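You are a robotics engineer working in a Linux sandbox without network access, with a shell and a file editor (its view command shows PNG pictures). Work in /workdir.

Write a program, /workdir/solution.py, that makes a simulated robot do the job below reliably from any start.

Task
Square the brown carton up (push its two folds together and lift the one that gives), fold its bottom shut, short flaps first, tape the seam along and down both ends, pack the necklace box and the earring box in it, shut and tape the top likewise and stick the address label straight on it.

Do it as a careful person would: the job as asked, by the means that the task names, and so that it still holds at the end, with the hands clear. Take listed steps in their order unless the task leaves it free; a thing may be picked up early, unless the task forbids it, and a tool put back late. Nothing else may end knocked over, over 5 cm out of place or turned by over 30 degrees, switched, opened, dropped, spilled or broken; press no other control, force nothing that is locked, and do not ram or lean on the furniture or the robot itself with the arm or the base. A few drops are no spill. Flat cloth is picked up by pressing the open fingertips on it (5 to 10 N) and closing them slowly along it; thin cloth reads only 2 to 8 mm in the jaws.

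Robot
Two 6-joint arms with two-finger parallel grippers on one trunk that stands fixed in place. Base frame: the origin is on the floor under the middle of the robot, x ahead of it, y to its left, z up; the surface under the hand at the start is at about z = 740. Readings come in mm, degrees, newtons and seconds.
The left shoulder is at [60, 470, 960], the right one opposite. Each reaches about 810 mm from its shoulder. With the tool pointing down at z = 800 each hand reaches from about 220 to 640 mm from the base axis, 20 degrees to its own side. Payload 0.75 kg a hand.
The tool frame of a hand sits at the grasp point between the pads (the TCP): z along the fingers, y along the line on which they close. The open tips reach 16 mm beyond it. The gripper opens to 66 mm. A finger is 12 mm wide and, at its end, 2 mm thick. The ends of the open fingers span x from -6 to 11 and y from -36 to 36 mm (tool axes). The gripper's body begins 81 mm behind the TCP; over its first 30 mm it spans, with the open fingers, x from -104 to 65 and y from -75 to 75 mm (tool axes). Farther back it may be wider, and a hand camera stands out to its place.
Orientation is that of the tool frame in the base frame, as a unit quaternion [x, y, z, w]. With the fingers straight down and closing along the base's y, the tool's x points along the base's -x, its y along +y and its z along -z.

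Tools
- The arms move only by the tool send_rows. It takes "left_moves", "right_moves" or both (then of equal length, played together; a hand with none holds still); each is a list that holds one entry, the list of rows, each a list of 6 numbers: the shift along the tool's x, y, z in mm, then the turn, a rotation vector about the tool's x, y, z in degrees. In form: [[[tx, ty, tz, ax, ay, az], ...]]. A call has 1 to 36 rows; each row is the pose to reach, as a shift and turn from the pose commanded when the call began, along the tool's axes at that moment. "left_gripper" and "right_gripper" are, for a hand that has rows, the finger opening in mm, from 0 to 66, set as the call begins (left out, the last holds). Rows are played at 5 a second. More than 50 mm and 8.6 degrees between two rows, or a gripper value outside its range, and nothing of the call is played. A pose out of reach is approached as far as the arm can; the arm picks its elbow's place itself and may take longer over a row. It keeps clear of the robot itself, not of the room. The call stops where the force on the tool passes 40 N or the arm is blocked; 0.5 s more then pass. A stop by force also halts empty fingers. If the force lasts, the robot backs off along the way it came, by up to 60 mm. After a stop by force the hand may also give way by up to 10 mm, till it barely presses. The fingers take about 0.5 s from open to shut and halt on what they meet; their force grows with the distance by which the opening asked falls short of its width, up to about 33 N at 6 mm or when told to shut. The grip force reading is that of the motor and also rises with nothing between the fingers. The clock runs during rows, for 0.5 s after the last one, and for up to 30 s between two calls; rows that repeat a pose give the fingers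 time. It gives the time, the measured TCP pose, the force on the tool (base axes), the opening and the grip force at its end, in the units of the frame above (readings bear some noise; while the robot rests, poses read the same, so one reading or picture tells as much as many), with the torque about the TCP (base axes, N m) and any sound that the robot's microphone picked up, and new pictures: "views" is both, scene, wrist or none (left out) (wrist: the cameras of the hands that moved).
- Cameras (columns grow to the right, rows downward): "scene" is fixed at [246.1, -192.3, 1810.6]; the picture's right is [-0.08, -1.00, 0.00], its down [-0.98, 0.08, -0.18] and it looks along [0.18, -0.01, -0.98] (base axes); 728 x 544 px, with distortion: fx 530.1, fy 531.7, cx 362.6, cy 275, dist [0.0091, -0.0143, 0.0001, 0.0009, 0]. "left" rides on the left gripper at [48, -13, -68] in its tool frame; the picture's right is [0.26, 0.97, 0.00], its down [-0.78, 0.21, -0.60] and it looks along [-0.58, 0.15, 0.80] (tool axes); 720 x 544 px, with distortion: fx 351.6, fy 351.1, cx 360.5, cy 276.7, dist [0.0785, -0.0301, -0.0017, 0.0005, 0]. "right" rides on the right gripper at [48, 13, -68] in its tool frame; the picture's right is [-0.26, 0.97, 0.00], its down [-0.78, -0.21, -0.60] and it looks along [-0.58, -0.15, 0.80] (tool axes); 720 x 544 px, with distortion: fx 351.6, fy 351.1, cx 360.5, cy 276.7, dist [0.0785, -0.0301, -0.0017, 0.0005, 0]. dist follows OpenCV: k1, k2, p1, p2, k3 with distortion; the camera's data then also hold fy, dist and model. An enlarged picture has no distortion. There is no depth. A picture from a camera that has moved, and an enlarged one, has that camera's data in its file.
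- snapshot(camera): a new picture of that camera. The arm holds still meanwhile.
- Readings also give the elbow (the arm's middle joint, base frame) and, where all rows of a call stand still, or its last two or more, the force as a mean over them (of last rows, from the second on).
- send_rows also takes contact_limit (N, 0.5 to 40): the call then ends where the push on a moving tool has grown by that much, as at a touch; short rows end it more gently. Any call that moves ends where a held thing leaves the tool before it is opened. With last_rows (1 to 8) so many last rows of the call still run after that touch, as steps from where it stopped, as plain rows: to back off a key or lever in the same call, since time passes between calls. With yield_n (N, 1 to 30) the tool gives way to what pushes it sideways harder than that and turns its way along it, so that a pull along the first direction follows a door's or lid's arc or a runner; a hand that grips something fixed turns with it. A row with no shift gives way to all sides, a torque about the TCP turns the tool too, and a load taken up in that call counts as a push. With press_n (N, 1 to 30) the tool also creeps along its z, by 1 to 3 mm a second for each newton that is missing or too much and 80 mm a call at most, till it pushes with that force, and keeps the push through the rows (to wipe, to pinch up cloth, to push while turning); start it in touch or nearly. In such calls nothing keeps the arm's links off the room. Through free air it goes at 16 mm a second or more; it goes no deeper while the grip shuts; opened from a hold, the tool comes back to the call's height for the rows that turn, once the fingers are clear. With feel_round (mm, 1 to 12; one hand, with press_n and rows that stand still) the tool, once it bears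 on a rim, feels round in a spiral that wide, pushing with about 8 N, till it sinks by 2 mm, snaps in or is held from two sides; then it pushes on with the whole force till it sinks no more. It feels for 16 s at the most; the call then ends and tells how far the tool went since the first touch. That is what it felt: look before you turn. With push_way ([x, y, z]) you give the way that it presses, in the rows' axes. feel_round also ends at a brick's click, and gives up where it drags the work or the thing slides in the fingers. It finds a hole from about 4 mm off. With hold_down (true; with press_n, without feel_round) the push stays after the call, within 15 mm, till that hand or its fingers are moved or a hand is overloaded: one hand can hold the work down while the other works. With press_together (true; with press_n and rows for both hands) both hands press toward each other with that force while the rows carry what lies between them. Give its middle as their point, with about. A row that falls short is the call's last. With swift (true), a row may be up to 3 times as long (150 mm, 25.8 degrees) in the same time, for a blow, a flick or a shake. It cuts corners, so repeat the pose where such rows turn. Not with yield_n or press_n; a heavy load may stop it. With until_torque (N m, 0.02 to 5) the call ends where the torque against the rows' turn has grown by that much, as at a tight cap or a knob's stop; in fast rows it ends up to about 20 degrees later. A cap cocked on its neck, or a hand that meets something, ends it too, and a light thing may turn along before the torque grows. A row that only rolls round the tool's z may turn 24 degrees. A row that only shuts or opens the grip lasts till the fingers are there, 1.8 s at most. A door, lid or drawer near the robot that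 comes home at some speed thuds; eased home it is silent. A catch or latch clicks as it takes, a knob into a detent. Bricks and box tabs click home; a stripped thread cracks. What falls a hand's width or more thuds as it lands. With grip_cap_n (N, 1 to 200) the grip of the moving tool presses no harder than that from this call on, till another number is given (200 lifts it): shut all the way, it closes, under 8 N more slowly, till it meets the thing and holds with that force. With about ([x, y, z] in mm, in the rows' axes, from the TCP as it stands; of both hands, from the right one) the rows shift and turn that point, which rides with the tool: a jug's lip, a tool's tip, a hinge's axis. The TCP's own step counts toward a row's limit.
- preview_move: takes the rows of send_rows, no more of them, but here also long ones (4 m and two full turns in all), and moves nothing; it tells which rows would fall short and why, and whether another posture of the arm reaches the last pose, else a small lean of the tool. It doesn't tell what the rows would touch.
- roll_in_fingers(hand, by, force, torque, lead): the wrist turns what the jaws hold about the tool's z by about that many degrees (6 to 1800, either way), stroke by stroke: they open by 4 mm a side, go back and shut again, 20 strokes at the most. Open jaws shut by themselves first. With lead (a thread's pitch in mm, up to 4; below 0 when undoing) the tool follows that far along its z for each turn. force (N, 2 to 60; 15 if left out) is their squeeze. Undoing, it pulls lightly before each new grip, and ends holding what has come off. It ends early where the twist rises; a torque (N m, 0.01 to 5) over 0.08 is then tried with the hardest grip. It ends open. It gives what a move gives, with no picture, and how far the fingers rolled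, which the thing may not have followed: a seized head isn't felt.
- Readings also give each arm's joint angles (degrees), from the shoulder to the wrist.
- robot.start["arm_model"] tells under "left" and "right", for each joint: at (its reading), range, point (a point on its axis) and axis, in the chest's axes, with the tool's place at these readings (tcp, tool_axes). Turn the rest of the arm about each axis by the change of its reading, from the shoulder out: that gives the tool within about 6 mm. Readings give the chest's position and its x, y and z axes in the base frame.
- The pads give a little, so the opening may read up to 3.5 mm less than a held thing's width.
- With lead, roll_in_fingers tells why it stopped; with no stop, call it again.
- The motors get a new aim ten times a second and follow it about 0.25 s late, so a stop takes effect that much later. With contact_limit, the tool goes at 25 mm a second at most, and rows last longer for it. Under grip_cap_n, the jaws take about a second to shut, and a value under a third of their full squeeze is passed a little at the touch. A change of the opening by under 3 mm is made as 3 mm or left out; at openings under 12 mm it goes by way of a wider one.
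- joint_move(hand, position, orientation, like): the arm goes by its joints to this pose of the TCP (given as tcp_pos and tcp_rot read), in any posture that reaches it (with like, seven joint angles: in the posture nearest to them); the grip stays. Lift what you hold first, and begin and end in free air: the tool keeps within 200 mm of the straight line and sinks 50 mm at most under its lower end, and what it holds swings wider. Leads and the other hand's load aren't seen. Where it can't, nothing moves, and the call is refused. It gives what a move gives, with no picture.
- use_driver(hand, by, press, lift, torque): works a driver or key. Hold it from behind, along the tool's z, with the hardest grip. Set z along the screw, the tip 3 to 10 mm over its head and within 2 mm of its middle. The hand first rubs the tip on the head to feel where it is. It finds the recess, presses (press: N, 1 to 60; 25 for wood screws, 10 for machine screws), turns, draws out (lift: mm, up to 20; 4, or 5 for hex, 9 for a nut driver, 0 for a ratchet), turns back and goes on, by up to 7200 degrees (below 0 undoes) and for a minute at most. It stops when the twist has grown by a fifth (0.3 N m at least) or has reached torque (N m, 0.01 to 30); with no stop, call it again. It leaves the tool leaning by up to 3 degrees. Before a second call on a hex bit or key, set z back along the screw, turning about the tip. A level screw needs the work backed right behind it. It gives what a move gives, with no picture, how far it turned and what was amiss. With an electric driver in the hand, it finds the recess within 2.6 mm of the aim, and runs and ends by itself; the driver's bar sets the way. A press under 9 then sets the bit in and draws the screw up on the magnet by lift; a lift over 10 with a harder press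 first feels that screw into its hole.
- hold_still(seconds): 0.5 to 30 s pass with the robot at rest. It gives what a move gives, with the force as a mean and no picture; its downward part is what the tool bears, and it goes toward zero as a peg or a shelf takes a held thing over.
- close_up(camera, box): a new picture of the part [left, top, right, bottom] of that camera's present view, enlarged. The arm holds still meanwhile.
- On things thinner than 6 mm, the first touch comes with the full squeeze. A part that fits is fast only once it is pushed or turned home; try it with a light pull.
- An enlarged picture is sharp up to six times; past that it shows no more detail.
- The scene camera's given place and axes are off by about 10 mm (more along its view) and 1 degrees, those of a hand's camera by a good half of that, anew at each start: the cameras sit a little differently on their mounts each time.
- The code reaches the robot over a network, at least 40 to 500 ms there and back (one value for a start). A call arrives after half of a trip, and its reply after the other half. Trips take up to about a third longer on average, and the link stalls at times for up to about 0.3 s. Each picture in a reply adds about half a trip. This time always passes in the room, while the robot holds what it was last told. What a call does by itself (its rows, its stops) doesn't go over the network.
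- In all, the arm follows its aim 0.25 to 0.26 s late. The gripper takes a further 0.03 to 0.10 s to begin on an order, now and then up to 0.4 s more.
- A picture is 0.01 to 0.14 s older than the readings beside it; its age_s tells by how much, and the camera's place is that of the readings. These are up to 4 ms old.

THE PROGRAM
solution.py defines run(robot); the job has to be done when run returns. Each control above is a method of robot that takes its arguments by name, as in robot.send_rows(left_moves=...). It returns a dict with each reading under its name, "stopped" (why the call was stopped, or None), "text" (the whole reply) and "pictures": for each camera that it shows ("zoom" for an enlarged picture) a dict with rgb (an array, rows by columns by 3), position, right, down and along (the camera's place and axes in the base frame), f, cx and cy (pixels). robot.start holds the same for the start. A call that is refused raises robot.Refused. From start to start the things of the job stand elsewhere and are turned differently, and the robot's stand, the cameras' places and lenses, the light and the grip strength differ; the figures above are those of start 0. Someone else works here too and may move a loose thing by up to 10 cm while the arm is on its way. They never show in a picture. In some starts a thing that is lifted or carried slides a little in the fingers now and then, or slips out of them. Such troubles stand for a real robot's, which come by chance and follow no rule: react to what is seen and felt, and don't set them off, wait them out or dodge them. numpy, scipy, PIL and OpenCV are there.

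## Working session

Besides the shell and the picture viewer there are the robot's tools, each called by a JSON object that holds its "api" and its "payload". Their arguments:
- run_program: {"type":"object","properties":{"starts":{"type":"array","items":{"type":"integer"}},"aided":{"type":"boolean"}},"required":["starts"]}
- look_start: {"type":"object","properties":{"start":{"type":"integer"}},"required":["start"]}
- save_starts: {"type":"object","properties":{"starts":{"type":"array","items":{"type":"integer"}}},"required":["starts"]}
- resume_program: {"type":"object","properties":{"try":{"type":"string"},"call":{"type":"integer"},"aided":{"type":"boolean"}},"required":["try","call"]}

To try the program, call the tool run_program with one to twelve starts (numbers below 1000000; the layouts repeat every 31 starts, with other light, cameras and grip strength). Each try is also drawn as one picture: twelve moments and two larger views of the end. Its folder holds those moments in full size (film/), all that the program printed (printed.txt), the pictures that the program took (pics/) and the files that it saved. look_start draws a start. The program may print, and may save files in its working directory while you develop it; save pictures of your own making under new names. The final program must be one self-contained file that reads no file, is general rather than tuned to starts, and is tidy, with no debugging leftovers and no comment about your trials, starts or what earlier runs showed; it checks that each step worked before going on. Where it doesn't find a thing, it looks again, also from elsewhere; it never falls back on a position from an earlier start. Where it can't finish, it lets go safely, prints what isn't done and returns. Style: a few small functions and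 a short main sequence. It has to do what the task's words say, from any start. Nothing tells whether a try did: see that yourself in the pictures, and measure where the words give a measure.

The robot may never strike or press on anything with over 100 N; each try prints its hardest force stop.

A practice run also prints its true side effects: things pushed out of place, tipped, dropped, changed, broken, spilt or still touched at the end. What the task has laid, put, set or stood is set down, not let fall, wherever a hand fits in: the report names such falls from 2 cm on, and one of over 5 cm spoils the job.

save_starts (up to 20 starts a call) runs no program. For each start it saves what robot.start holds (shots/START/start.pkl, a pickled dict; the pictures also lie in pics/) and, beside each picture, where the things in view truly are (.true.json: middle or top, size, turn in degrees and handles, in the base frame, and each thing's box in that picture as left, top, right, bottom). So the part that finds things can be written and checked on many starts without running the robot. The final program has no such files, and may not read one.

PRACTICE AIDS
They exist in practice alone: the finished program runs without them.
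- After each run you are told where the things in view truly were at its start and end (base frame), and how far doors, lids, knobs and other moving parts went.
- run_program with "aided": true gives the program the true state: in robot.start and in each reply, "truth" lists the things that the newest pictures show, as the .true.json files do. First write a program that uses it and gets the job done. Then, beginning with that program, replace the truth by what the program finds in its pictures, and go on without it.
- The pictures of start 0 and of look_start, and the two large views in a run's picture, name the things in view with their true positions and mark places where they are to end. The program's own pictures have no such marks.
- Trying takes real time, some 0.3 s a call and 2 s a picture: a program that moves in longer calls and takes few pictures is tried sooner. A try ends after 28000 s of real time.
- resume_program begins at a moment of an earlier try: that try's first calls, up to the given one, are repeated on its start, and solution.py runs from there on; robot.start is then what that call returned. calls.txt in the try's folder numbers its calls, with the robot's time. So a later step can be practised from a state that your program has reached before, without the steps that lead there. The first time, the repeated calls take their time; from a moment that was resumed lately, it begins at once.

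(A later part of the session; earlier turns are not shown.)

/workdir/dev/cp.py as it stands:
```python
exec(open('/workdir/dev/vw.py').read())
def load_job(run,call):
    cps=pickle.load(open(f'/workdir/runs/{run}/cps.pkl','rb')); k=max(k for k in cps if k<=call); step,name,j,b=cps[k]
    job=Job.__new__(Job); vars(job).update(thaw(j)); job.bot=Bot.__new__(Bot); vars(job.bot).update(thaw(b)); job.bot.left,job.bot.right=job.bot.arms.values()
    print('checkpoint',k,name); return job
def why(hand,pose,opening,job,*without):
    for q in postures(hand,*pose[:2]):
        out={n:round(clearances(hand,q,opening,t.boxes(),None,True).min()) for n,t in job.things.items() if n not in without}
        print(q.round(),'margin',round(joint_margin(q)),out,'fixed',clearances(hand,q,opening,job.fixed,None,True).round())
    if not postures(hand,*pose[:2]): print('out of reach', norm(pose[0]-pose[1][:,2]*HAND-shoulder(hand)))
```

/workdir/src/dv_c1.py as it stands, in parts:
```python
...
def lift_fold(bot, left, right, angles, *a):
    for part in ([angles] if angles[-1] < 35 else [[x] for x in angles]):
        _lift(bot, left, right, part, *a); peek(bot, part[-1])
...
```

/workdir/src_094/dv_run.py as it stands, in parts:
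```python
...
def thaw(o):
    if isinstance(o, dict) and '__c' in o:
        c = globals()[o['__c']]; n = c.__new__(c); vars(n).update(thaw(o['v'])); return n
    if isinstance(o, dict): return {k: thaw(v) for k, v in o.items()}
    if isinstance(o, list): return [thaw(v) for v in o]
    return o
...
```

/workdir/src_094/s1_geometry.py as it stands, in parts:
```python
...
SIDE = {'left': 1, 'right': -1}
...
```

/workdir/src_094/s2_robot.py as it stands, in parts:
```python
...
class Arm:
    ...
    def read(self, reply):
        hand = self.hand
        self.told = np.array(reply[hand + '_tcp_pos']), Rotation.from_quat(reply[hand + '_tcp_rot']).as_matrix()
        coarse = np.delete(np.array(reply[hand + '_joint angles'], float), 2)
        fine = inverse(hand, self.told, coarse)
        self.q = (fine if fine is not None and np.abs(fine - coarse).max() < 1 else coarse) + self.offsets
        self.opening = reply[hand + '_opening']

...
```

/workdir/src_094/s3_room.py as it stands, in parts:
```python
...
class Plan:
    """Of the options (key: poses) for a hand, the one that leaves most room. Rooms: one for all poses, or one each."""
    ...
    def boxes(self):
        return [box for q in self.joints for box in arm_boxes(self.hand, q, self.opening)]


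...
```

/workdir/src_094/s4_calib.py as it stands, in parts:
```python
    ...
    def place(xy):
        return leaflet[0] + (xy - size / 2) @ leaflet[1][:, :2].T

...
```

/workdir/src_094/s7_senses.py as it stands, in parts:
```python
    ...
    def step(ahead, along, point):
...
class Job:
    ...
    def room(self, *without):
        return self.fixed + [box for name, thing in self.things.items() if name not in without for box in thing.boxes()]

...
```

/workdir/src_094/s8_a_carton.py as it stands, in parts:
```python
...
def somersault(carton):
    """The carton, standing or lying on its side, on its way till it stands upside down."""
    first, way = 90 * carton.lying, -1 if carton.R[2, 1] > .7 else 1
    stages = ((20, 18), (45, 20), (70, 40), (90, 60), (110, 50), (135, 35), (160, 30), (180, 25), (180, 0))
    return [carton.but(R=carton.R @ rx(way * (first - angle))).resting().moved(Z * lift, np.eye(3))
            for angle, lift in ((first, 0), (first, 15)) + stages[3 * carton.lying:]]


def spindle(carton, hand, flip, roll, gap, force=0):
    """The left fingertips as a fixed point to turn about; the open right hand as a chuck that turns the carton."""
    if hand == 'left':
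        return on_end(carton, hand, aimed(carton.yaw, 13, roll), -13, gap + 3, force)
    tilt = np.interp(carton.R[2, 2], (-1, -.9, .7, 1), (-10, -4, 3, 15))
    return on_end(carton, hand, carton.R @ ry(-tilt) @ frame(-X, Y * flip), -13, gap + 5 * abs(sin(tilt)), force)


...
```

{"api": "resume_program", "payload": {"try": "094_start24", "call": 95, "aided": true}}

```text
start 24: the program ran to its end; ended at 285 s after 56 calls; force stops 0; side effects: none; picture: runs/095_start24/film.png
truly, at the start (base frame, mm): brown carton middle [406.0, -10.0, 742.0], turned -68.0 degrees; necklace box middle [398.0, 215.0, 755.0], turned 90.0 degrees; brown carton inside top [365.0, -26.0, 818.0], turned -68.0 degrees; earring box middle [417.0, 301.0, 757.0], turned -179.0 degrees; address label middle [543.0, 224.0, 815.0], turned -76.0 degrees; brown carton left bottom flap middle [316.0, -13.0, 748.0], turned to 0.0 degrees (shut 90.0, open 0.0); label feeder middle [580.0, 233.0, 777.0], turned -76.0 degrees; brown carton front bottom flap middle [324.0, -43.0, 742.0], turned to 0.0 degrees (shut 90.0, open 0.0); brown carton left wall middle [395.0, 18.0, 748.0], turned to 2.0 degrees (shut 90.0, open 0.0); brown carton back bottom flap middle [379.0, -182.0, 751.0], turned to 0.0 degrees (shut 90.0, open 0.0); brown carton left top flap middle [474.0, 49.0, 748.0], turned to 0.0 degrees (shut 90.0, open 0.0); brown carton back wall middle [462.0, -149.0, 751.0], turned to 178.0 degrees (shut 90.0, open 0.0); duster middle [386.0, 502.0, 760.0], its own corners [[372.0, 521.0, 741.0], [335.0, 430.0, 746.0], [440.0, 440.0, 741.0], [442.0, 612.0, 741.0]], 18% lying open; brown carton front top flap middle [489.0, 23.0, 742.0], turned to 0.0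 degrees (shut 90.0, open 0.0); brown carton back top flap middle [544.0, -117.0, 751.0], turned to 0.0 degrees (shut 90.0, open 0.0)
truly, at the end (base frame, mm): brown carton middle [428.0, -124.0, 742.0], turned -80.0 degrees; necklace box middle [398.0, 215.0, 755.0], turned 90.0 degrees; earring box middle [417.0, 301.0, 757.0], turned -179.0 degrees; address label middle [543.0, 224.0, 815.0], turned -76.0 degrees; brown carton back bottom flap middle [340.0, -138.0, 895.0], turned to 0.0 degrees (shut 90.0, open 0.0); brown carton right bottom flap middle [364.0, -243.0, 819.0], turned to 0.0 degrees (shut 90.0, open 0.0); brown carton back wall middle [428.0, -121.0, 895.0], turned to 88.9 degrees (shut 90.0, open 0.0)
truly, parts that move: brown carton left bottom flap turns from 90 (shut) to 0 (open) degrees: 0 at the start, 0 to 0 on the way, 0 at the end; brown carton front bottom flap turns from 90 (shut) to 0 (open) degrees: 0 at the start, 0 to 0.4 on the way, 0.4 at the end; brown carton left wall turns from 90 (shut) to 0 (open) degrees: 2 at the start, 2 to 135 on the way, 91.1 at the end; brown carton back bottom flap turns from 90 (shut) to 0 (open) degrees: 0 at the start, 0 to 0 on the way, 0 at the end; brown carton left top flap turns from 90 (shut) to 0 (open) degrees: 0 at the start, 0 to 0 on the way, 0 at the end; brown carton back wall turns from 90 (shut) to 0 (open) degrees: 178 at the start, 45 to 178 on the way, 88.9 at the end; brown carton front top flap turns from 90 (shut) to 0 (open) degrees: 0 at the start, 0 to 0.3 on the way, 0.3 at the end; brown carton back top flap turns from 90 (shut) to 0 (open) degrees: 0 at the start, -1.3 to 0 on the way, -1.2 at the end
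  call 148 ['square_carton', 'square_up']
Traceback (most recent call last):
  File "solution.py", line 2566, in wrapped
    try: return f(job)
                ~^^^^^
  File "solution.py", line 2304, in square_carton
    until(job, lambda: abs(job.carton.shear - 90) < 12, square_up)
    ~~~~~^^^^^^^^^^^^^^^^^^^^^^^^^^^^^^^^^^^^^^^^^^^^^^^^^^^^^^^^^
  File "solution.py", line 2276, in until
    action(job, *arguments)
    ~~~~~~^^^^^^^^^^^^^^^^^
  File "solution.py", line 2611, in square_up
    finally: raise SystemError('enough')
             ^^^^^^^^^^^^^^^^^^^^^^^^^^^
SystemError: enough
FAILED 2 square the carton up SystemError('enough')
calls 151 robot s 280 real s 120 cpu 6 MB 223
```

```bash
cd /workdir; W=220 ./lg 095_start24 0 200 xxx
```

```text
95 == 2 square the up
95 SQUARE_UP
95 plan square_up l 11 (0,)
95 plan square_up r 20 ()
100 F0 e<square_up [438 -196 -80] q0.53 s2 rls err [-2.4 -7.9 -0.1] yaw -0.7 tilt 0 shear 2/2 flaps [0,0,0,0]/[0,0,0,0]
101 feel left aim 749 is [372 -9.8 750.5] dq [0.2,-0.34,0.37,0.42,0.19,-0.54]
102 feel left aim 745 is [372.4 -10.4 746.3] dq [0.22,-0.25,0.19,0.28,0.23,-0.36]
103 feel left aim 741 is [372.4 -10.3 742.2] dq [0.26,-0.25,0.28,0.75,0.33,-0.96]
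104 feel left aim 737 is [372.2 -10.4 739.8] dq [0.26,-0.48,0.32,0.13,0.29,-0.28]
105 feel left aim 733 is [373.4 -12.5 739.7] dq [0.17,-0.7,0.05,-0.2,-0.06,0.21]
106 feel left aim 747.5 is [370.5 -10.5 746.7] dq [0.16,0.08,0.3,1.17,-0.42,-1.42]
107 feel right aim 763.9 is [438.2 -364.5 763.3] dq [-0.12,0.21,-0.13,0.16,0.22,-0.28]
108 feel right aim 759.9 is [437.9 -364.6 759.4] dq [-0.14,0.22,-0.16,0.09,0.34,-0.22]
109 feel right aim 755.9 is [437.8 -364.7 756.1] dq [-0.16,0.09,-0.1,0.07,0.4,-0.18]
110 feel right aim 751.9 is [438 -364.9 755.8] dq [-0.26,-0.48,0.02,0.06,0.71,0.12]
111 feel right aim 763.8 is [437.9 -365.2 760.6] dq [-0.24,0.51,0.03,0.43,-0.18,-0.44]
117 sq 15 9.8 brown [425,-117,745] 2 -79 view 3 le[-0.2 -1.8 1.9] re[-1.3 -1.3 0.4]
119 sq 31 30.9 brown [426,-117,742] 0 -79 view 4 le[0.7 -1.9 2.2] re[-1.3 0.1 0.8]
121 sq 40 38.8 brown [426,-117,742] 0 -79 view 5 le[0.3 -1.6 1.8] re[0.1 -0.6 1.1]
123 sq 50 49.9 brown [426,-117,742] 0 -79 view 6 le[0.2 -1.5 1.7] re[-0.3 -0 1.3]
125 sq 60 59.8 brown [426,-117,742] 0 -79 view 7 le[0.3 -1.4 1.4] re[1.4 -0.2 1 ]
127 sq 70 70.3 brown [427,-118,742] 0 -79 view 8 le[0.1 -1.4 1.2] re[2.1 0 1.5]
129 sq 80 80.2 brown [426,-118,742] 0 -79 view 9 le[-0.1 -1.4 1.1] re[1.6 -0.5 1.5]
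131 sq 90 90.4 brown [426,-118,743] 1 -79 view 10 le[-0.4 -1.4 1.4] re[1.4 0 2.7]
133 sq go right 90.5 brown [427,-118,743] 0 -78 view 11 le[-0.6 -1.5 1.4] re[2.5 0.1 1.3]
135 sq go left 90.2 brown [427,-118,742] 0 -78 view 12 le[0.1 -1.1 -0.9] re[2.1 0 0.7]
137 sq go right 135 brown [431,-117,742] 0 -79 view 13 le[-0 0.2 -0.4] re[6 -7.9 11.3]
140 sq go right 113.4 brown [429,-125,742] 0 -79 view 14 le[-0.4 0.7 0.8] re[0.6 0.7 -1.3]
142 sq go right 91.2 brown [428,-124,742] 0 -80 view 15 le[-0.7 0.8 0.8] re[1.8 -0.5 -0.9]
148 F1 l<square_up [425 -129 -80] q0.62 s2.7 rls err [-2.8 -6.1 0 ] yaw -0.1 tilt 0 flaps [0,0,0,0]/[0,0,-,-]
148 TROUBLE SystemError('enough') ['square_carton:2304','square_up:2611']
151 views 19 {'brown carton': ([428,-124,742],-80,0),'necklace box': ([398,215,755],90,0),'earring box': ([417,301,757],-179,0)}
```

```bash
cd /workdir; sed -i 's/(\[angles\] if angles\[-1\] < 35 else \[\[x\] for x in angles\])/[angles]/' src/dv_c1.py; sed -i "s/finally: raise SystemError('enough')/finally: raise Trouble('enough')/" src/dv_c1.py; LAST=3 RECOVER=0 EXTRA=c1 ./mkr 094_start24 95
```

```text
(no output)
```

{"api": "resume_program", "payload": {"try": "094_start24", "call": 95, "aided": true}}

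```text
start 24: the program ran to its end; ended at 284 s after 50 calls; force stops 0; side effects: none; picture: runs/096_start24/film.png
truly, at the start (base frame, mm): brown carton middle [406.0, -10.0, 742.0], turned -68.0 degrees; necklace box middle [398.0, 215.0, 755.0], turned 90.0 degrees; brown carton inside top [365.0, -26.0, 818.0], turned -68.0 degrees; earring box middle [417.0, 301.0, 757.0], turned -179.0 degrees; address label middle [543.0, 224.0, 815.0], turned -76.0 degrees; brown carton left bottom flap middle [316.0, -13.0, 748.0], turned to 0.0 degrees (shut 90.0, open 0.0); label feeder middle [580.0, 233.0, 777.0], turned -76.0 degrees; brown carton front bottom flap middle [324.0, -43.0, 742.0], turned to 0.0 degrees (shut 90.0, open 0.0); brown carton left wall middle [395.0, 18.0, 748.0], turned to 2.0 degrees (shut 90.0, open 0.0); brown carton back bottom flap middle [379.0, -182.0, 751.0], turned to 0.0 degrees (shut 90.0, open 0.0); brown carton left top flap middle [474.0, 49.0, 748.0], turned to 0.0 degrees (shut 90.0, open 0.0); brown carton back wall middle [462.0, -149.0, 751.0], turned to 178.0 degrees (shut 90.0, open 0.0); duster middle [386.0, 502.0, 760.0], its own corners [[372.0, 521.0, 741.0], [335.0, 430.0, 746.0], [440.0, 440.0, 741.0], [442.0, 612.0, 741.0]], 18% lying open; brown carton front top flap middle [489.0, 23.0, 742.0], turned to 0.0 degrees (shut 90.0, open 0.0); brown carton back top flap middle [544.0, -117.0, 751.0], turned to 0.0 degrees (shut 90.0, open 0.0)
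truly, at the end (base frame, mm): brown carton middle [401.0, -18.0, 742.0], turned -81.0 degrees; necklace box middle [398.0, 215.0, 755.0], turned 90.0 degrees; brown carton inside top [357.0, -25.0, 818.0], turned -81.0 degrees; earring box middle [417.0, 301.0, 757.0], turned -179.0 degrees; address label middle [543.0, 224.0, 815.0], turned -76.0 degrees; brown carton back bottom flap middle [333.0, -156.0, 828.0], turned to 0.0 degrees (shut 90.0, open 0.0)
truly, parts that move: brown carton left bottom flap turns from 90 (shut) to 0 (open) degrees: 0 at the start, 0 to 0.2 on the way, 0.2 at the end; brown carton front bottom flap turns from 90 (shut) to 0 (open) degrees: 0 at the start, 0 to 0.2 on the way, 0.1 at the end; brown carton left wall turns from 90 (shut) to 0 (open) degrees: 2 at the start, 2 to 90.1 on the way, 33.3 at the end; brown carton back bottom flap turns from 90 (shut) to 0 (open) degrees: 0 at the start, 0 to 0 on the way, 0 at the end; brown carton left top flap turns from 90 (shut) to 0 (open) degrees: 0 at the start, 0 to 0.2 on the way, 0.2 at the end; brown carton back wall turns from 90 (shut) to 0 (open) degrees: 178 at the start, 89.9 to 178 on the way, 146.7 at the end; brown carton front top flap turns from 90 (shut) to 0 (open) degrees: 0 at the start, 0 to 0.4 on the way, 0.3 at the end; brown carton back top flap turns from 90 (shut) to 0 (open) degrees: 0 at the start, -1.2 to 0 on the way, -1.1 at the end
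  call 142 ['square_carton', 'square_up']
FAILED 2 square the carton up Trouble('enough')
calls 145 robot s 275 real s 100 cpu 8 MB 293
```

```bash
cd /workdir; W=220 ./lg 096_start24 112 200 xxx; cat runs/094_start24/printed.txt | head -20; ls runs/094_start24/
```

```text
118 sq 15 6.8 brown [425,-117,748] 3 -79 view 3 le[0.3 -1.5 1.1] re[-0.5 -1.3 1.9]
120 sq 31 30.4 brown [426,-117,742] 0 -79 view 4 le[1.1 -2.3 2.1] re[-0 -1 2]
122 sq 90 89.8 brown [425,-118,744] 1 -79 view 5 le[-0.6 -1.7 1 ] re[1.9 -0 4.3]
124 sq go right 90.1 brown [426,-118,743] 0 -78 view 6 le[-0.9 -1.9 1 ] re[2.1 -0.5 1.4]
126 sq go left 33.1 brown [401,-18,746] 2 -81 view 7 le[0.1 -0.7 -1.2] re[1.8 -1.1 -0.2]
128 sq go right 33.3 brown [401,-18,742] 0 -81 view 8 le[-0.6 -0.1 -0.8] re[0.5 -8.6 -3.2]
131 sq go right 33.3 brown [401,-18,742] 0 -81 view 9 le[-0.5 0.8 0.9] re[1.8 -1.5 -1.3]
133 sq go right 33.3 brown [401,-18,742] 0 -81 view 10 le[-0.5 0.8 1.2] re[2.3 -0.9 0.4]
142 F2 l<square_up [408 -86 -81] q0.55 s2.5 rlsrls err [-2.2 -6.9 -0.2] yaw -0.1 tilt 0 flaps [0,0,0,0]/[-,0,-,-]
142 TROUBLE Trouble('enough') ['square_carton:2304','square_up:2611']
145 views 17 {'brown carton': ([401,-18,742],-81,0),'necklace box': ([398,215,755],90,0),'earring box': ([417,301,757],-179,0)}
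  STOP 363s call 166 stopped in row 11 (left hand): the force on the tool passed its limit at 40 N (the reading
  call 168 ['<genexpr>', 'opens', 'follow', 'play']
Trying again: stopped in row 11 (left hand): the force on the tool passed its limit at 40 N (the readings are from after the stop).
  STOP 419s call 196 stopped in row 12 (left hand): the force on the tool passed its limit at 40 N (the reading
  call 198 ['<genexpr>', 'opens', 'follow', 'play']
Trying again: stopped in row 12 (left hand): the force on the tool passed its limit at 40 N (the readings are from after the stop).
  STOP 476s call 226 stopped in row 13 (left hand): the force on the tool passed its limit at 40 N (the reading
  call 228 ['<genexpr>', 'opens', 'follow', 'play']
Trying again: stopped in row 13 (left hand): the force on the tool passed its limit at 40 N (the readings are from after the stop).
  STOP 532s call 256 stopped in row 13 (left hand): the force on the tool passed its limit at 40 N (the reading
  call 258 ['<genexpr>', 'opens', 'follow', 'play']
Trying again: stopped in row 13 (left hand): the force on the tool passed its limit at 40 N (the readings are from after the stop).
  STOP 608s call 298 stopped in row 11 (left hand): the force on the tool passed its limit at 40 N (the reading
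  call 300 ['<genexpr>', 'opens', 'follow', 'play']
FAILED 2 square the carton up Trouble('stopped in row 11 (left hand): the force on the tool passed its limit at 40 N (the readings are from after the stop)')
calls 303 robot s 610 real s 763 cpu 99 MB 493
calls.txt
cps.pkl
film
film.png
fits.pkl
log.txt
pics
printed.txt
solution.py
views.pkl
```

```bash
cd /workdir; LAST=3 RECOVER=0 EXTRA=c1 ./mkr 094_start12 219
```

```text
(no output)
```

{"api": "resume_program", "payload": {"try": "094_start12", "call": 219, "aided": true}}

```text
start 12: the program ran to its end; ended at 502 s after 48 calls; force stops 0; side effects: none; picture: runs/097_start12/film.png
truly, at the start (base frame, mm): brown carton middle [502.0, -131.0, 742.0], turned -117.0 degrees; necklace box middle [397.0, 148.0, 755.0], turned 124.0 degrees; brown carton inside top [462.0, -111.0, 818.0], turned -117.0 degrees; earring box middle [541.0, 213.0, 757.0], turned -92.0 degrees; address label middle [605.0, 92.0, 815.0], turned -95.0 degrees; brown carton back bottom flap middle [356.0, -225.0, 751.0], turned to 0.0 degrees (shut 90.0, open 0.0); brown carton front bottom flap middle [423.0, -91.0, 742.0], turned to 0.0 degrees (shut 90.0, open 0.0); brown carton left bottom flap middle [440.0, -66.0, 748.0], turned to 0.0 degrees (shut 90.0, open 0.0); brown carton back wall middle [435.0, -265.0, 751.0], turned to 178.0 degrees (shut 90.0, open 0.0); brown carton left wall middle [516.0, -104.0, 748.0], turned to 2.0 degrees (shut 90.0, open 0.0); duster middle [435.0, 452.0, 760.0], its own corners [[422.0, 471.0, 741.0], [384.0, 380.0, 746.0], [490.0, 391.0, 741.0], [491.0, 562.0, 741.0]], 18% lying open; label feeder middle [643.0, 89.0, 777.0], turned -95.0 degrees; brown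 carton back top flap middle [514.0, -305.0, 751.0], turned to 0.0 degrees (shut 90.0, open 0.0); brown carton left top flap middle [592.0, -142.0, 748.0], turned to 0.0 degrees (shut 90.0, open 0.0); brown carton front top flap middle [582.0, -171.0, 742.0], turned to 0.0 degrees (shut 90.0, open 0.0)
truly, at the end (base frame, mm): brown carton middle [465.0, -202.0, 742.0], turned -91.0 degrees; necklace box middle [409.0, 242.0, 755.0], turned -135.0 degrees; brown carton inside top [420.0, -201.0, 818.0], turned -91.0 degrees; earring box middle [541.0, 213.0, 757.0], turned -92.0 degrees; address label middle [605.0, 92.0, 815.0], turned -95.0 degrees; brown carton back bottom flap middle [376.0, -199.0, 895.0], turned to 0.0 degrees (shut 90.0, open 0.0); brown carton back wall middle [465.0, -200.0, 895.0], turned to 89.4 degrees (shut 90.0, open 0.0); brown carton right bottom flap middle [378.0, -306.0, 819.0], turned to -0.0 degrees (shut 90.0, open 0.0); brown carton right wall middle [463.0, -308.0, 819.0], turned to 90.6 degrees (shut 90.0, open 0.0)
truly, parts that move: brown carton back bottom flap turns from 90 (shut) to 0 (open) degrees: 0 at the start, 0 to 0 on the way, 0 at the end; brown carton front bottom flap turns from 90 (shut) to 0 (open) degrees: 0 at the start, 0 to 0.5 on the way, 0.5 at the end; brown carton left bottom flap turns from 90 (shut) to 0 (open) degrees: 0 at the start, 0 to 0 on the way, 0 at the end; brown carton back wall turns from 90 (shut) to 0 (open) degrees: 178 at the start, 45 to 178 on the way, 89.4 at the end; brown carton left wall turns from 90 (shut) to 0 (open) degrees: 2 at the start, 2 to 135 on the way, 90.6 at the end; brown carton back top flap turns from 90 (shut) to 0 (open) degrees: 0 at the start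, 0 to 0 on the way, 0 at the end; brown carton left top flap turns from 90 (shut) to 0 (open) degrees: 0 at the start, 0 to 0 on the way, 0 at the end; brown carton front top flap turns from 90 (shut) to 0 (open) degrees: 0 at the start, 0 to 0.3 on the way, 0.3 at the end
  call 264 ['square_carton', 'square_up']
FAILED 2 square the carton up Trouble('enough')
calls 267 robot s 498 real s 91 cpu 6 MB 229
```

```bash
cd /workdir; W=220 ./lg 097_start12 0 400 xxx;  W=220 ./lg 094_start12 317 700 | head -90
```

```text
219 == 2 square the up
219 SQUARE_UP
219 plan square_up l 7 (0,)
219 plan square_up r 20 ()
225 F0 e<square_up [463 -269 -91] q0.37 s2 rls err [-0.7 -1.4 -0.1] yaw -0.1 tilt 0 shear 2/2 flaps [0,0,0,0]/[0,0,0,0]
226 feel left aim 749 is [434.4 -74.1 750.7] dq [0.16,-0.46,0.64,0.3,0.27,-0.3]
227 feel left aim 745 is [434.9 -74.6 746.8] dq [0.13,-0.36,0.49,0.5,0.25,-0.45]
228 feel left aim 741 is [434.2 -74.1 743.1] dq [0.16,-0.48,0.54,0,0.07,-0.06]
229 feel left aim 737 is [434.7 -74.7 739.4] dq [0.13,-0.32,0.13,-0.26,-0.19,0.31]
230 feel left aim 733 is [434.6 -74.8 734.9] dq [0.17,-0.3,0.17,-0.21,-0.06,0.38]
231 feel left aim 729 is [435.4 -75.3 733 ] dq [0.14,-0.42,0.05,-0.32,-0.14,0.43]
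232 feel left aim 725 is [436 -76.4 732.8] dq [0.16,-0.8,0.26,0.14,-0.01,-0.05]
233 feel left aim 740.7 is [434.6 -74.3 740.7] dq [0.19,-0.1,0.04,-0.57,-0.01,0.5]
234 feel right aim 763.9 is [426.9 -435 763.6] dq [-0.17,0,0.15,-0.26,0.36,0.53]
235 feel right aim 759.9 is [428.4 -435.2 760.7] dq [-0.17,-0.15,0.1,-0.15,0.22,0.49]
236 feel right aim 755.9 is [427.5 -435.3 756.6] dq [-0.18,-0.13,0.09,-0.37,0.39,0.6]
237 feel right aim 751.9 is [427.6 -435.3 752.4] dq [-0.15,-0.11,0.08,-0.4,0.34,0.67]
238 feel right aim 747.9 is [428.3 -435.7 751.9] dq [-0.2,-0.63,0.06,-0.64,0.68,1.12]
239 feel right aim 759.9 is [430.4 -436.5 758.5] dq [-0.19,0.14,-0.02,-0.02,-0.43,-0.36]
243 sq 15 11.1 brown [465,-193,745] 2 -92 view 3 le[-0.5 -0 1.9] re[-3.7 0.2 0.8]
245 sq 31 30.9 brown [465,-193,742] 0 -92 view 4 le[-1 0.1 1.4] re[-2.2 1.7 0.5]
247 sq 90 90.7 brown [463,-196,743] 1 -91 view 5 le[-4.4 -1.1 0.4] re[0.7 -0.4 1.3]
249 sq go right 90.9 brown [464,-196,743] 1 -90 view 6 le[-4.7 -1.2 0.3] re[1.4 -0.1 -0 ]
251 sq go left 90.5 brown [463,-196,742] 0 -90 view 7 le[1.7 0.3 -0.4] re[1.4 0.2 -0.2]
253 sq go right 135 brown [468,-194,742] 0 -91 view 8 le[0.9 1.4 -0.3] re[3 -8.2 9.9]
256 sq go right 112.6 brown [465,-202,742] 0 -91 view 9 le[0.7 2 1.4] re[-0.2 -0.5 -1.4]
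258 sq go right 90.9 brown [465,-202,742] 0 -91 view 10 le[0.7 2.1 1.7] re[0.2 -1.5 -1.7]
264 F1 l<square_up [461 -199 -91] q0.46 s2.5 rls err [-3.8 1.9 -0.2] yaw -0.1 tilt 0 flaps [0,0,0,0]/[0,0,-,-]
264 TROUBLE Trouble('enough') ['square_carton:2304','square_up:2611']
267 views 14 {'brown carton': ([465,-202,742],-91,0),'necklace box': ([409,242,755],-135,0),'earring box': ([541,213,757],-92,0)}
317 F40 e<square_up [463 -264 -92] q0.37 s2 rls err [-1.2 -1.1 -0.1] yaw -0 tilt 0 shear 2/2 flaps [0,0,0,0]/[0,0,0,0]
336 sq 15 (4,16) 13.4 [466,-188,743] give -1.1 felt -8.1 -4.1 le[-0.9 -0.3 1 ] re[-3.4 0.6 -0.2]
338 sq 31 (8,16) 31.1 [467,-189,742] give -1.6 felt -8.1 -4.1 le[-1 -0.9 1.4] re[0.3 0.3 0.1]
351 F41 l<square_up [462 -193 -92] q0.48 s2.5 rls err [-2.3 1.8 -0.2] yaw 0.1 tilt 0 flaps [0,0,0,0]/[0,0,-,-]
351 == 3 fold and tape the bottom
351 STAND_UP
356 F42 e<move_by_flap [464 -196 -92] q0.45 s2.2 rls err [0 -0.5 -0.2] yaw 0 tilt 0 shear 90/90.5 flaps [0,0,0,0]/[0,0,0,1]
369 F43 l<move_by_flap [397 -280 -88] q0.59 s1.8 rls err [-2.2 0.7 -0.5] yaw -0.1 shear 90/88.9 flaps [0,3,0,0]/[0,-1,0,1]
369 CARRY
373 F44 e<move_by_flap [393 -280 -90] q0.55 s1.4 rls err [-6.2 0.4 -0.5] yaw -1.6 shear 90/88.9 flaps [3,-6,0,0]/[0,-1,0,1]
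387 F45 l<move_by_flap [401 -90 -52] q0.53 s2.7 rls err [1.1 -3.2 -0.5] yaw -1.1 flaps [3,-3,0,-3]/[0,-,0,0]
387 FOLD_SHORT_FLAPS
392 F46 e<fold_short_flaps [401 -91 -52] q0.63 s1.7 rls err [1.1 -2.8 -0.5] yaw -1.1 shear 90/88.3 flaps [3,-3,0,3]/[0,-1,0,0]
399 F47 l<fold_short_flaps [397 -88 -51] q0.53 s2.7 rls err [-1.2 -2.8 -0.5] yaw -0.5 flaps [56,-3,59,0]/[52,-,-,0]
399 CRIMP 0
403 F48 e<crimp [398 -89 -51] q0.57 s1.4 rls err [-1.4 -2.1 -0.5] yaw -0.4 shear 85.5/88.1 flaps [56,-3,59,3]/[52,-1,54,0]
412 F49 l<crimp [403 -95 -50] q0.56 s2.8 rls err [-0.2 0.2 -0.5] yaw 0.8 shear 88.5/None flaps [97,-3,59,3]/[93,-,54,0]
412 CRIMP 2
416 F50 e<crimp [403 -96 -51] q0.58 s1.8 rls err [-0.8 -1.4 -0.5] yaw 0.1 shear 88.5/88.3 flaps [106,-3,56,3]/[93,-1,54,0]
425 F51 l<crimp [402 -93 -50] q0.55 s2.8 rls err [-2.7 -0.6 -0.5] yaw 0.5 flaps [97,-3,127,3]/[93,-,-,0]
425 BARE_ENDS
425 TAPE_FAR_HALF
425 SHUT_LONG_FLAPS
430 F52 e<shut_long_flaps [406 -92 -49] q0.53 s1.8 rls err [2.4 -1 -0.5] yaw 0.7 shear 88.5/87.7 flaps [97,0,130,3]/[93,-1,91,0]
432 HOLD_FLAPS
439 F53 e<hold_flaps [418 -85 -50] q0.49 s1.5 rls err [7 2.5 -0.5] yaw 0.3 shear 88.5/87.4 flaps [102,45,93,92]/[93,38,91,86]
446 F54 e<hold_flaps [418 -85 -50] q0.47 s1.6 rls err [7.4 2.4 -0.5] yaw 0.5 shear 88.5/87.4 flaps [102,45,96,92]/[93,38,91,87]
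453 F55 l<hold_flaps [411 -90 -50] q0.58 s2.4 rls err [1.4 -1.5 -0.5] yaw -0.1 shear 88.5/87.4 flaps [90,92,90,90]/[93,87,91,90]
453 DRAG_GUN
455 F56 e<drag_gun tape g [539 -630 1] q0.67 s0.8 r err [-18.3 -0.2 1.3]
468 seat [0 0 0] turn -0 q0.52 s0.5 err in gun [-6.6 4.9 -7.6] truth 42 84 [951,1262] F57
471 seat [5.7 0 11.4] turn 4.8 q0.66 s1.2 err in gun [1.1 0.1 4.7] truth 124 86 [967,1271] F58
473 force right 30 J3 51 ['tape_far_half','shut_and_tape']
475 roll (15,64.25) rips 1 e [-0.3 -1.4 1.2] op 21.8
476 roll (15,64.25) rips 0 e [-1.6 -2.1 1.3] op 21.8
477 roll (100,64.25) rips 3 e [4 -1.4 -9.3] op 21.8
479 roll (120.5,42) rips 0 e [-4.7 -3.2 2.6] op 22.7
480 roll (122.5,0) rips 2 e [-2.3 -0.8 -1 ] op 22.7
486 F59 l<tape_far_half [409 -86 -48] q0.57 s1.9 ls err [1.2 1.9 -0.5] yaw 1.6 shear 88.5/None flaps [90,92,90,92]/[93,90,91,90]
486 TAPE_NEAR_HALF
491 seat [7.6 0 15.9] turn 5.3 q0.64 s1.4 err in gun [-0.2 9.2 5.8] truth -7 88 [952,1266] F60
495 F61 e<tape_near_half [412 -89 -50] q0.59 s1.2 ls err [1.3 -1.1 -0.5] yaw -0.3 shear 88.5/87.4 flaps [90,92,90,92]/[93,90,91,90]
502 force right 31 J3 54 ['roll_on_wall','tape_near_half']
502 roll (-120.5,2) rips 0 e [5 0.7 -2.9] op 22.7
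503 roll (-122.5,53) rips 2 e [0.4 0.2 -2.8] op 21.8
504 force right 31 J3 52 ['tape_near_half','shut_and_tape']
509 F62 tape_near_half<shut_and_tape [423 -98 -47] q0.55 s1.8 ls err [1.3 -1.2 -0.5] yaw -0.2 shear 88.5/87.4 flaps [90,92,90,92]/[93,90,91,90]
514 roll (-88,64.25) rips 1 e [0.4 -1.5 2.2] op 21.8
515 roll (-88,64.25) rips 0 e [0.2 -1.7 2.2] op 21.8
516 roll (30,64.25) rips 3 e [-3.4 -3.6 0.8] op 21.8
518 PUT_GUN_DOWN
526 F63 find<release_gun tape g [550 -613 4] q0.66 s0.8 rl err [-19.8 -1.5 1 ]
530 F64 shut_and_tape [420 -96 -47] q0.50 s2.9 rls err [-1.1 0.6 -0.5] yaw -0.2 shear 88.5/None flaps [90,92,90,92]/[93,-,-,90]
530 BARE_ENDS
535 taped [48 0 52.2] True view 203
535 taped [108.5 0 28 ] True view 203
537 taped [-48 0 52.2] True view 204
537 taped [-108.5 0 28 ] True view 204
537 == 4 turn the over
537 SLIDE_SHUT
543 F65 e<clasp [423 -98 -47] q0.53 s2 rls err [1.4 -1.1 -0.5] yaw -0.2 shear 88.5/87.4 flaps [90,92,90,89]/[93,90,91,90]
555 F66 l<slide_shut [410 -87 -84] q0.45 s2.9 rls err [-1.5 1 -0.5] yaw -0.6 flaps [90,92,90,92]/[93,-,-,90]
555 TURN_OVER
561 F67 e<clasp [413 -86 -84] q0.53 s2.2 rls err [1.3 1 -0.5] yaw -0.5 shear 87/87.4 flaps [90,92,90,92]/[93,90,91,90]
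567 TROUBLE Trouble('stopped in row 18 (right hand): the force on the tool passed its limit at 40 N (the readings are from after the stop)') ['turn_carton:2329','turn_over:1794','clasp:1747','follow:321','play:301']
570 views 214 {'brown carton': ([358,-82,922],-90,119),'necklace box': ([409,242,755],-135,0),'earring box': ([541,213,757],-92,0)}
570 RECOVER
585 F69 find<recover [317 -85 -94] q0.39 s2.7 rlsrls err [11.4 -19.7 -4.6] yaw -0.1 tilt 88 flaps [90,92,90,92]/[-,90,-,-]
586 F70 find<recover tape g [568 -623 14] q0.78 s0.1 l no truth
590 F72 search<find tape g [543 -606 22] q0.46 s0.1 l no truth
595 F74 search<find tape g [559 -614 5] q0.64 s1.1 rl err [-11 -1.9 1.8]
596 F75 find<find_item earrin [541 205 -2] q0.66 s1 s err [-0.4 -7.7 -0.2]
596 packed earring box False (array([-313.8,-63.4,-201.7]),-88,0)
597 F76 find<find_item neckla [408 236 -45] q0.90 s1 s err [-1.1 -6 0 ]
597 packed necklace box False (array([-333.2,-65.4,-68 ]),49,0)
597 TURN_OVER
604 F77 e<clasp [317 -82 -94] q0.38 s2.2 rls err [-26.7 -11.8 -5.8] yaw 0.1 tilt 88 shear 83/87.5 flaps [90,92,90,92]/[-,90,-,1]
618 F78 l<turn_over [306 -90 -90] q0.21 s2.3 rls err [24.5 -20.8 6.8] yaw -0.1 tilt 27 flaps [90,92,90,92]/[-,-,-,-]
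618 TROUBLE Lost('the is not seen') ['turn_carton:2329','turn_over:1795','leave:1351','_logged_measure:2518','measure:1276']
621 views 240 {'brown carton': ([282,-71,735],-90,27),'necklace box': ([409,242,755],-135,0),'earring box': ([541,213,757],-92,0)}
621 RECOVER
626 F79 find<recover [309 -77 -90] q0.21 s2.7 rls err [26.7 3.6 9.2] yaw 0.2 tilt 27 flaps [90,92,90,92]/[1,1,-,-]
632 F81 search<find [209 -84 -90] q0.30 s2.4 rls err [-72.6 -3.5 9.2] yaw -0 tilt 27 flaps [90,92,90,92]/[-,-,-,-]
638 F83 search<find [251 109 90] q0.23 s1.5 rls err [3.9 130.2 18.7] yaw -0.1 tilt 27 shear 81/87.5 flaps [90,92,90,92]/[-,-,90,-]
645 F85 search<find [208 -67 -87] q0.31 s2.5 rls err [-38.9 7.2 20.9] yaw 2.7 tilt 27 shear 79/87.5 flaps [90,92,90,92]/[-,90,-,-]
645 TROUBLE Lost('the was not found') ['recover:2400','find:1305','search:1298']
648 views 262 {'brown carton': ([282,-71,735],-90,27),'necklace box': ([409,242,755],-135,0),'earring box': ([541,213,757],-92,0)}
648 RECOVER
656 F86 find<recover [311 -76 -90] q0.19 s2.8 rls err [63.3 -1.9 16.7] yaw -0.1 tilt 27 flaps [90,92,90,92]/[1,1,-,-]
662 F88 search<find [209 -83 90] q0.30 s2.5 rls err [-37.6 -9 16.7] yaw 0.5 tilt 27 flaps [90,92,90,92]/[-,-,-,-]
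```

```bash
cd /workdir; grep -n "TURN_OVER" -A8 runs/093_start12/log.txt | cut -c1-220 | head -40; grep -h "TURN_OVER" -A5 runs/094_start*/log.txt | grep -E "plan|force" | cut -c1-100 | tr '\n' ';'; echo; cat runs/094_start12/printed.txt | cut -c1-200 | head -20
```

```text
127:397 1069s TURN_OVER
128-397 1069s     plan clasp l 16 (1,0)
129-397 1069s     plan clasp r 5 (1,0)
130-403 1089s   F54 engage<clasp carton [414. -85. -84.] q0.50 s2.1 rls err [ 2.9 -0.4 -0.5] yaw 0.5 tilt 90 shear 88.5/88.5 flaps [90, 92, 90, 92]/[94, 90, 94, 90]
131-420 1132s   F56 leave<turn_over carton [ 369. -102.  -81.] q0.31 s2.8 rlsrls err [ 30.8 -13.2 -29.5] yaw 0.7 tilt 180 shear 87.0/None flaps [90, 92, 90, 92]/[-, -, -, 1]
132-420 1132s TROUBLE Lost('the carton is not seen') ['turn_carton:2290', 'turn_over:1775', 'leave:1349', '_logged_measure:2479', 'measure:1275']
133-423 1132s   views 168 {'brown carton': ([415.0, -81.0, 895.0], -82.0, 180), 'necklace box': ([412.0, 241.0, 755.0], -134.0, 0), 'earring box': ([541.0, 213.0, 757.0], -92.0, 0)}
134-423 1132s RECOVER
135-431 1149s   F58 find<recover carton [368. -98. -82.] q0.16 s2.8 rlsrls err [  29.5  -11.6 -102.8] yaw 0.2 tilt 180 shear 85.5/None flaps [0, 0, 3, 0]/[0, -, -, 1]
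317 680s     plan clasp l 16 (1,0);317 680s     plan clasp r 3 (1,0);555 1147s     plan clasp l 16 (1,0);555 1147s     plan clasp r 4 (1,0);567 1182s TROUBLE Trouble('stopped in row 18 (right hand): the force on the tool passed its limit at;597 1249s     plan clasp l 16 (1,0);597 1249s     plan clasp r -5 (1,0);353 718s     plan clasp l 16 (1,0);353 718s     plan clasp r 5 (1,0);347 805s     plan clasp l 14 (1,0);347 805s     plan clasp r 3 (1,0);351 713s     plan clasp l 12 (1,0);351 713s     plan clasp r 4 (1,0);429 837s     plan clasp l 14 (1,0);429 837s     plan clasp r 4 (1,0);376 765s     plan clasp l 16 (1,0);376 765s     plan clasp r 5 (1,0);350 752s     plan clasp l 16 (1,0);350 752s     plan clasp r 5 (1,0);349 687s     plan clasp l 16 (1,0);349 687s     plan clasp r 4 (1,0);
  SHORT 209s call 118 ["left hand out of reach, approached as far as the arm can: row 27 (row 27: the arm can't take that pose from this posture; short by 23.0 mm and 4.0 deg"]
  call 176 ['square_carton', 'square_up']
Trying again: the carton does not open.
  call 270 ['square_carton', 'square_up']
Trying again: the carton does not open.
  STOP 1181s call 565 stopped in row 18 (right hand): the force on the tool passed its limit at 40 N (the readin
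  call 567 ['turn_over', 'clasp', 'follow', 'play']
Trying again: stopped in row 18 (right hand): the force on the tool passed its limit at 40 N (the readings are from after the stop).
  call 618 ['turn_over', 'leave', '_logged_measure', 'measure']
Trying again: the carton is not seen.
  call 645 ['recover', 'find', 'search']
Trying again: the carton was not found.
  call 675 ['recover', 'find', 'search']
Trying again: the carton was not found.
  call 705 ['recover', 'find', 'search']
FAILED 4 turn the carton over Lost('the carton was not found')
calls 708 robot s 1675 real s 2784 cpu 1031 MB 738
```

```bash
cd /workdir; cat > /tmp/a.py <<'E'
exec(open('/workdir/dev/cp.py').read())
import sys
for run in sorted(glob.glob('runs/094_start*')):
    run=run[5:]
    cps=pickle.load(open(f'runs/{run}/cps.pkl','rb'))
    ks=[k for k,v in cps.items() if v[1]=='turn_over']
    print(run,[ (a.offsets.round(1)) for a in [thaw(x) for x in cps[max(cps)][3]['arms'].values()]])
    if not ks: continue
    job=load_job(run,ks[0]); c=job.carton
    steps=somersault(c); stages = [(steps[0], 20)] + [(step, 0) for step in steps] + [(steps[-1], 20)]
    rooms = [job.room('carton') + step.boxes() for step, _ in stages]
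    keys = {'left': [(1, 0), (1, 180)], 'right': [(1, 0), (-1, 0)]}
    for hand in SIDE:
        p=Plan(hand, {key: [spindle(step, hand, *key, gap) for step, gap in stages] for key in keys[hand]}, 66*(hand=='right'), rooms)
        J=np.array(p.joints)
        print('  ',c.place.round(),hand,p.key,round(p.score),'J3',J[:,2].min().round(),'J5',J[1:-1,4].round(),'J4',J[[1,-2],3].round(), 'J6',J[[1,-2],5].round())
E
python3 /tmp/a.py | grep -v checkpoint
```

```text
094_start10 [array([-0.2, -0.2,  0. , -0.8,  0.1, -0.6]), array([-0.2, -0.1, -0.4,  1.7, -0.9, -0.7])]
   [417. -86. -83.] left (1, 0) 16 J3 106.0 J5 [-56. -55. -54. -53. -53. -54. -54. -55. -56. -58. -59.] J4 [-57. -54.] J6 [28. 23.]
   [417. -86. -83.] right (1, 0) 3 J3 104.0 J5 [-76. -76. -82. -88. -89. -89. -88. -86. -83. -80. -80.] J4 [-97. -93.] J6 [-145.   28.]
094_start12 [array([-1.2,  0.6, -0.1,  3.9, -0.8,  0.2]), array([-1.9,  0.2,  0.5,  4.7,  0.5, -2.5])]
   [410. -87. -84.] left (1, 0) 16 J3 107.0 J5 [-57. -56. -54. -54. -54. -55. -54. -55. -56. -58. -60.] J4 [-58. -55.] J6 [28. 23.]
   [410. -87. -84.] right (1, 0) 4 J3 107.0 J5 [-76. -76. -81. -88. -89. -89. -88. -86. -82. -80. -80.] J4 [-95. -92.] J6 [-147.   26.]
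094_start14 [array([-1. , -0.9,  0.4,  2.6,  0.5, -1.3]), array([ 0.1, -0.2, -0.5, -0.8,  0.8, -0.1])]
   [413. -87. -85.] left (1, 0) 16 J3 105.0 J5 [-57. -56. -55. -55. -55. -56. -55. -56. -57. -58. -60.] J4 [-61. -59.] J6 [30. 25.]
   [413. -87. -85.] right (1, 0) 5 J3 108.0 J5 [-75. -75. -80. -87. -88. -88. -87. -85. -82. -79. -79.] J4 [-94. -90.] J6 [-148.   25.]
094_start17 [array([-0.2, -0.4,  0.1, -0.5,  3.3, -0.3]), array([ 0. , -0.3,  0. ,  1.1,  2.5,  0. ])]
094_start18 [array([ 0.5, -0.4,  0.5,  0.7, -4.6,  2. ]), array([-2.3,  0.2, -0.6,  4. ,  1.4,  0.3])]
   [423. -90. -83.] left (1, 0) 14 J3 105.0 J5 [-56. -55. -53. -53. -53. -54. -53. -54. -55. -57. -59.] J4 [-58. -55.] J6 [29. 24.]
   [423. -90. -83.] right (1, 0) 3 J3 103.0 J5 [-77. -77. -83. -89. -90. -89. -88. -86. -83. -81. -81.] J4 [-97. -94.] J6 [-145.   29.]
094_start19 [array([-2.4,  0.3,  0. ,  3.1,  0.9,  0.8]), array([ 0.4,  0.1, -0.4,  3. , -2.5, -0.9])]
094_start20 [array([-0.1, -0.5,  0.4,  0.2, -1.7, -0.3]), array([ 0.9, -0.1, -0.1, -2.8, -1.1, -1.5])]
   [418. -84. -84.] left (1, 0) 12 J3 105.0 J5 [-57. -56. -54. -54. -54. -55. -55. -55. -57. -58. -60.] J4 [-60. -57.] J6 [29. 24.]
   [418. -84. -84.] right (1, 0) 4 J3 105.0 J5 [-75. -76. -81. -88. -89. -88. -87. -85. -82. -80. -79.] J4 [-95. -91.] J6 [-146.   27.]
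094_start24 [array([-0.7,  0. , -0.4,  4.3, -0.9,  1.2]), array([-1. , -0.2,  0.4,  0.2,  2.2,  0. ])]
094_start26 [array([-0.9, -0.4,  0.1,  2.5, -0.5, -0.9]), array([ 0.5, -0.3,  0. , -1.5, -0.5,  1.1])]
   [415. -90. -84.] left (1, 0) 14 J3 105.0 J5 [-56. -56. -54. -54. -54. -55. -54. -55. -56. -58. -59.] J4 [-59. -57.] J6 [29. 24.]
   [415. -90. -84.] right (1, 0) 4 J3 106.0 J5 [-76. -76. -81. -88. -89. -89. -88. -86. -82. -80. -80.] J4 [-95. -92.] J6 [-147.   26.]
094_start28 [array([-0.1,  0.2,  0.1,  0.7, -0. ,  1.6]), array([-0.2,  0.3, -0.1,  0. ,  0.5, -1.2])]
   [411. -89. -86.] left (1, 0) 16 J3 104.0 J5 [-57. -57. -55. -55. -55. -56. -56. -56. -57. -59. -60.] J4 [-62. -60.] J6 [31. 25.]
   [411. -89. -86.] right (1, 0) 5 J3 110.0 J5 [-74. -74. -80. -87. -88. -88. -87. -85. -81. -79. -79.] J4 [-93. -89.] J6 [-149.   24.]
094_start29 [array([ 1.1, -0.1, -0.4, -1.2, -2.3,  2.1]), array([-0.9, -0.4, -0.1,  0.3, -0.2,  3.8])]
   [412. -88. -85.] left (1, 0) 16 J3 104.0 J5 [-57. -56. -55. -55. -55. -56. -55. -56. -57. -58. -60.] J4 [-61. -58.] J6 [30. 25.]
   [412. -88. -85.] right (1, 0) 5 J3 109.0 J5 [-75. -75. -80. -87. -88. -88. -87. -85. -82. -79. -79.] J4 [-94. -90.] J6 [-148.   24.]
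094_start6 [array([ 1.3,  0.5, -0.9, -4.4,  1.5,  2.6]), array([ 1.5, -0. , -0.1, -2.6, -0.6,  3.1])]
   [422. -88. -82.] left (1, 0) 16 J3 106.0 J5 [-56. -55. -53. -53. -53. -54. -53. -54. -55. -57. -59.] J4 [-57. -54.] J6 [28. 23.]
   [422. -88. -82.] right (1, 0) 4 J3 102.0 J5 [-77. -77. -83. -89. -90. -90. -88. -87. -83. -81. -81.] J4 [-98. -94.] J6 [-144.   29.]
```

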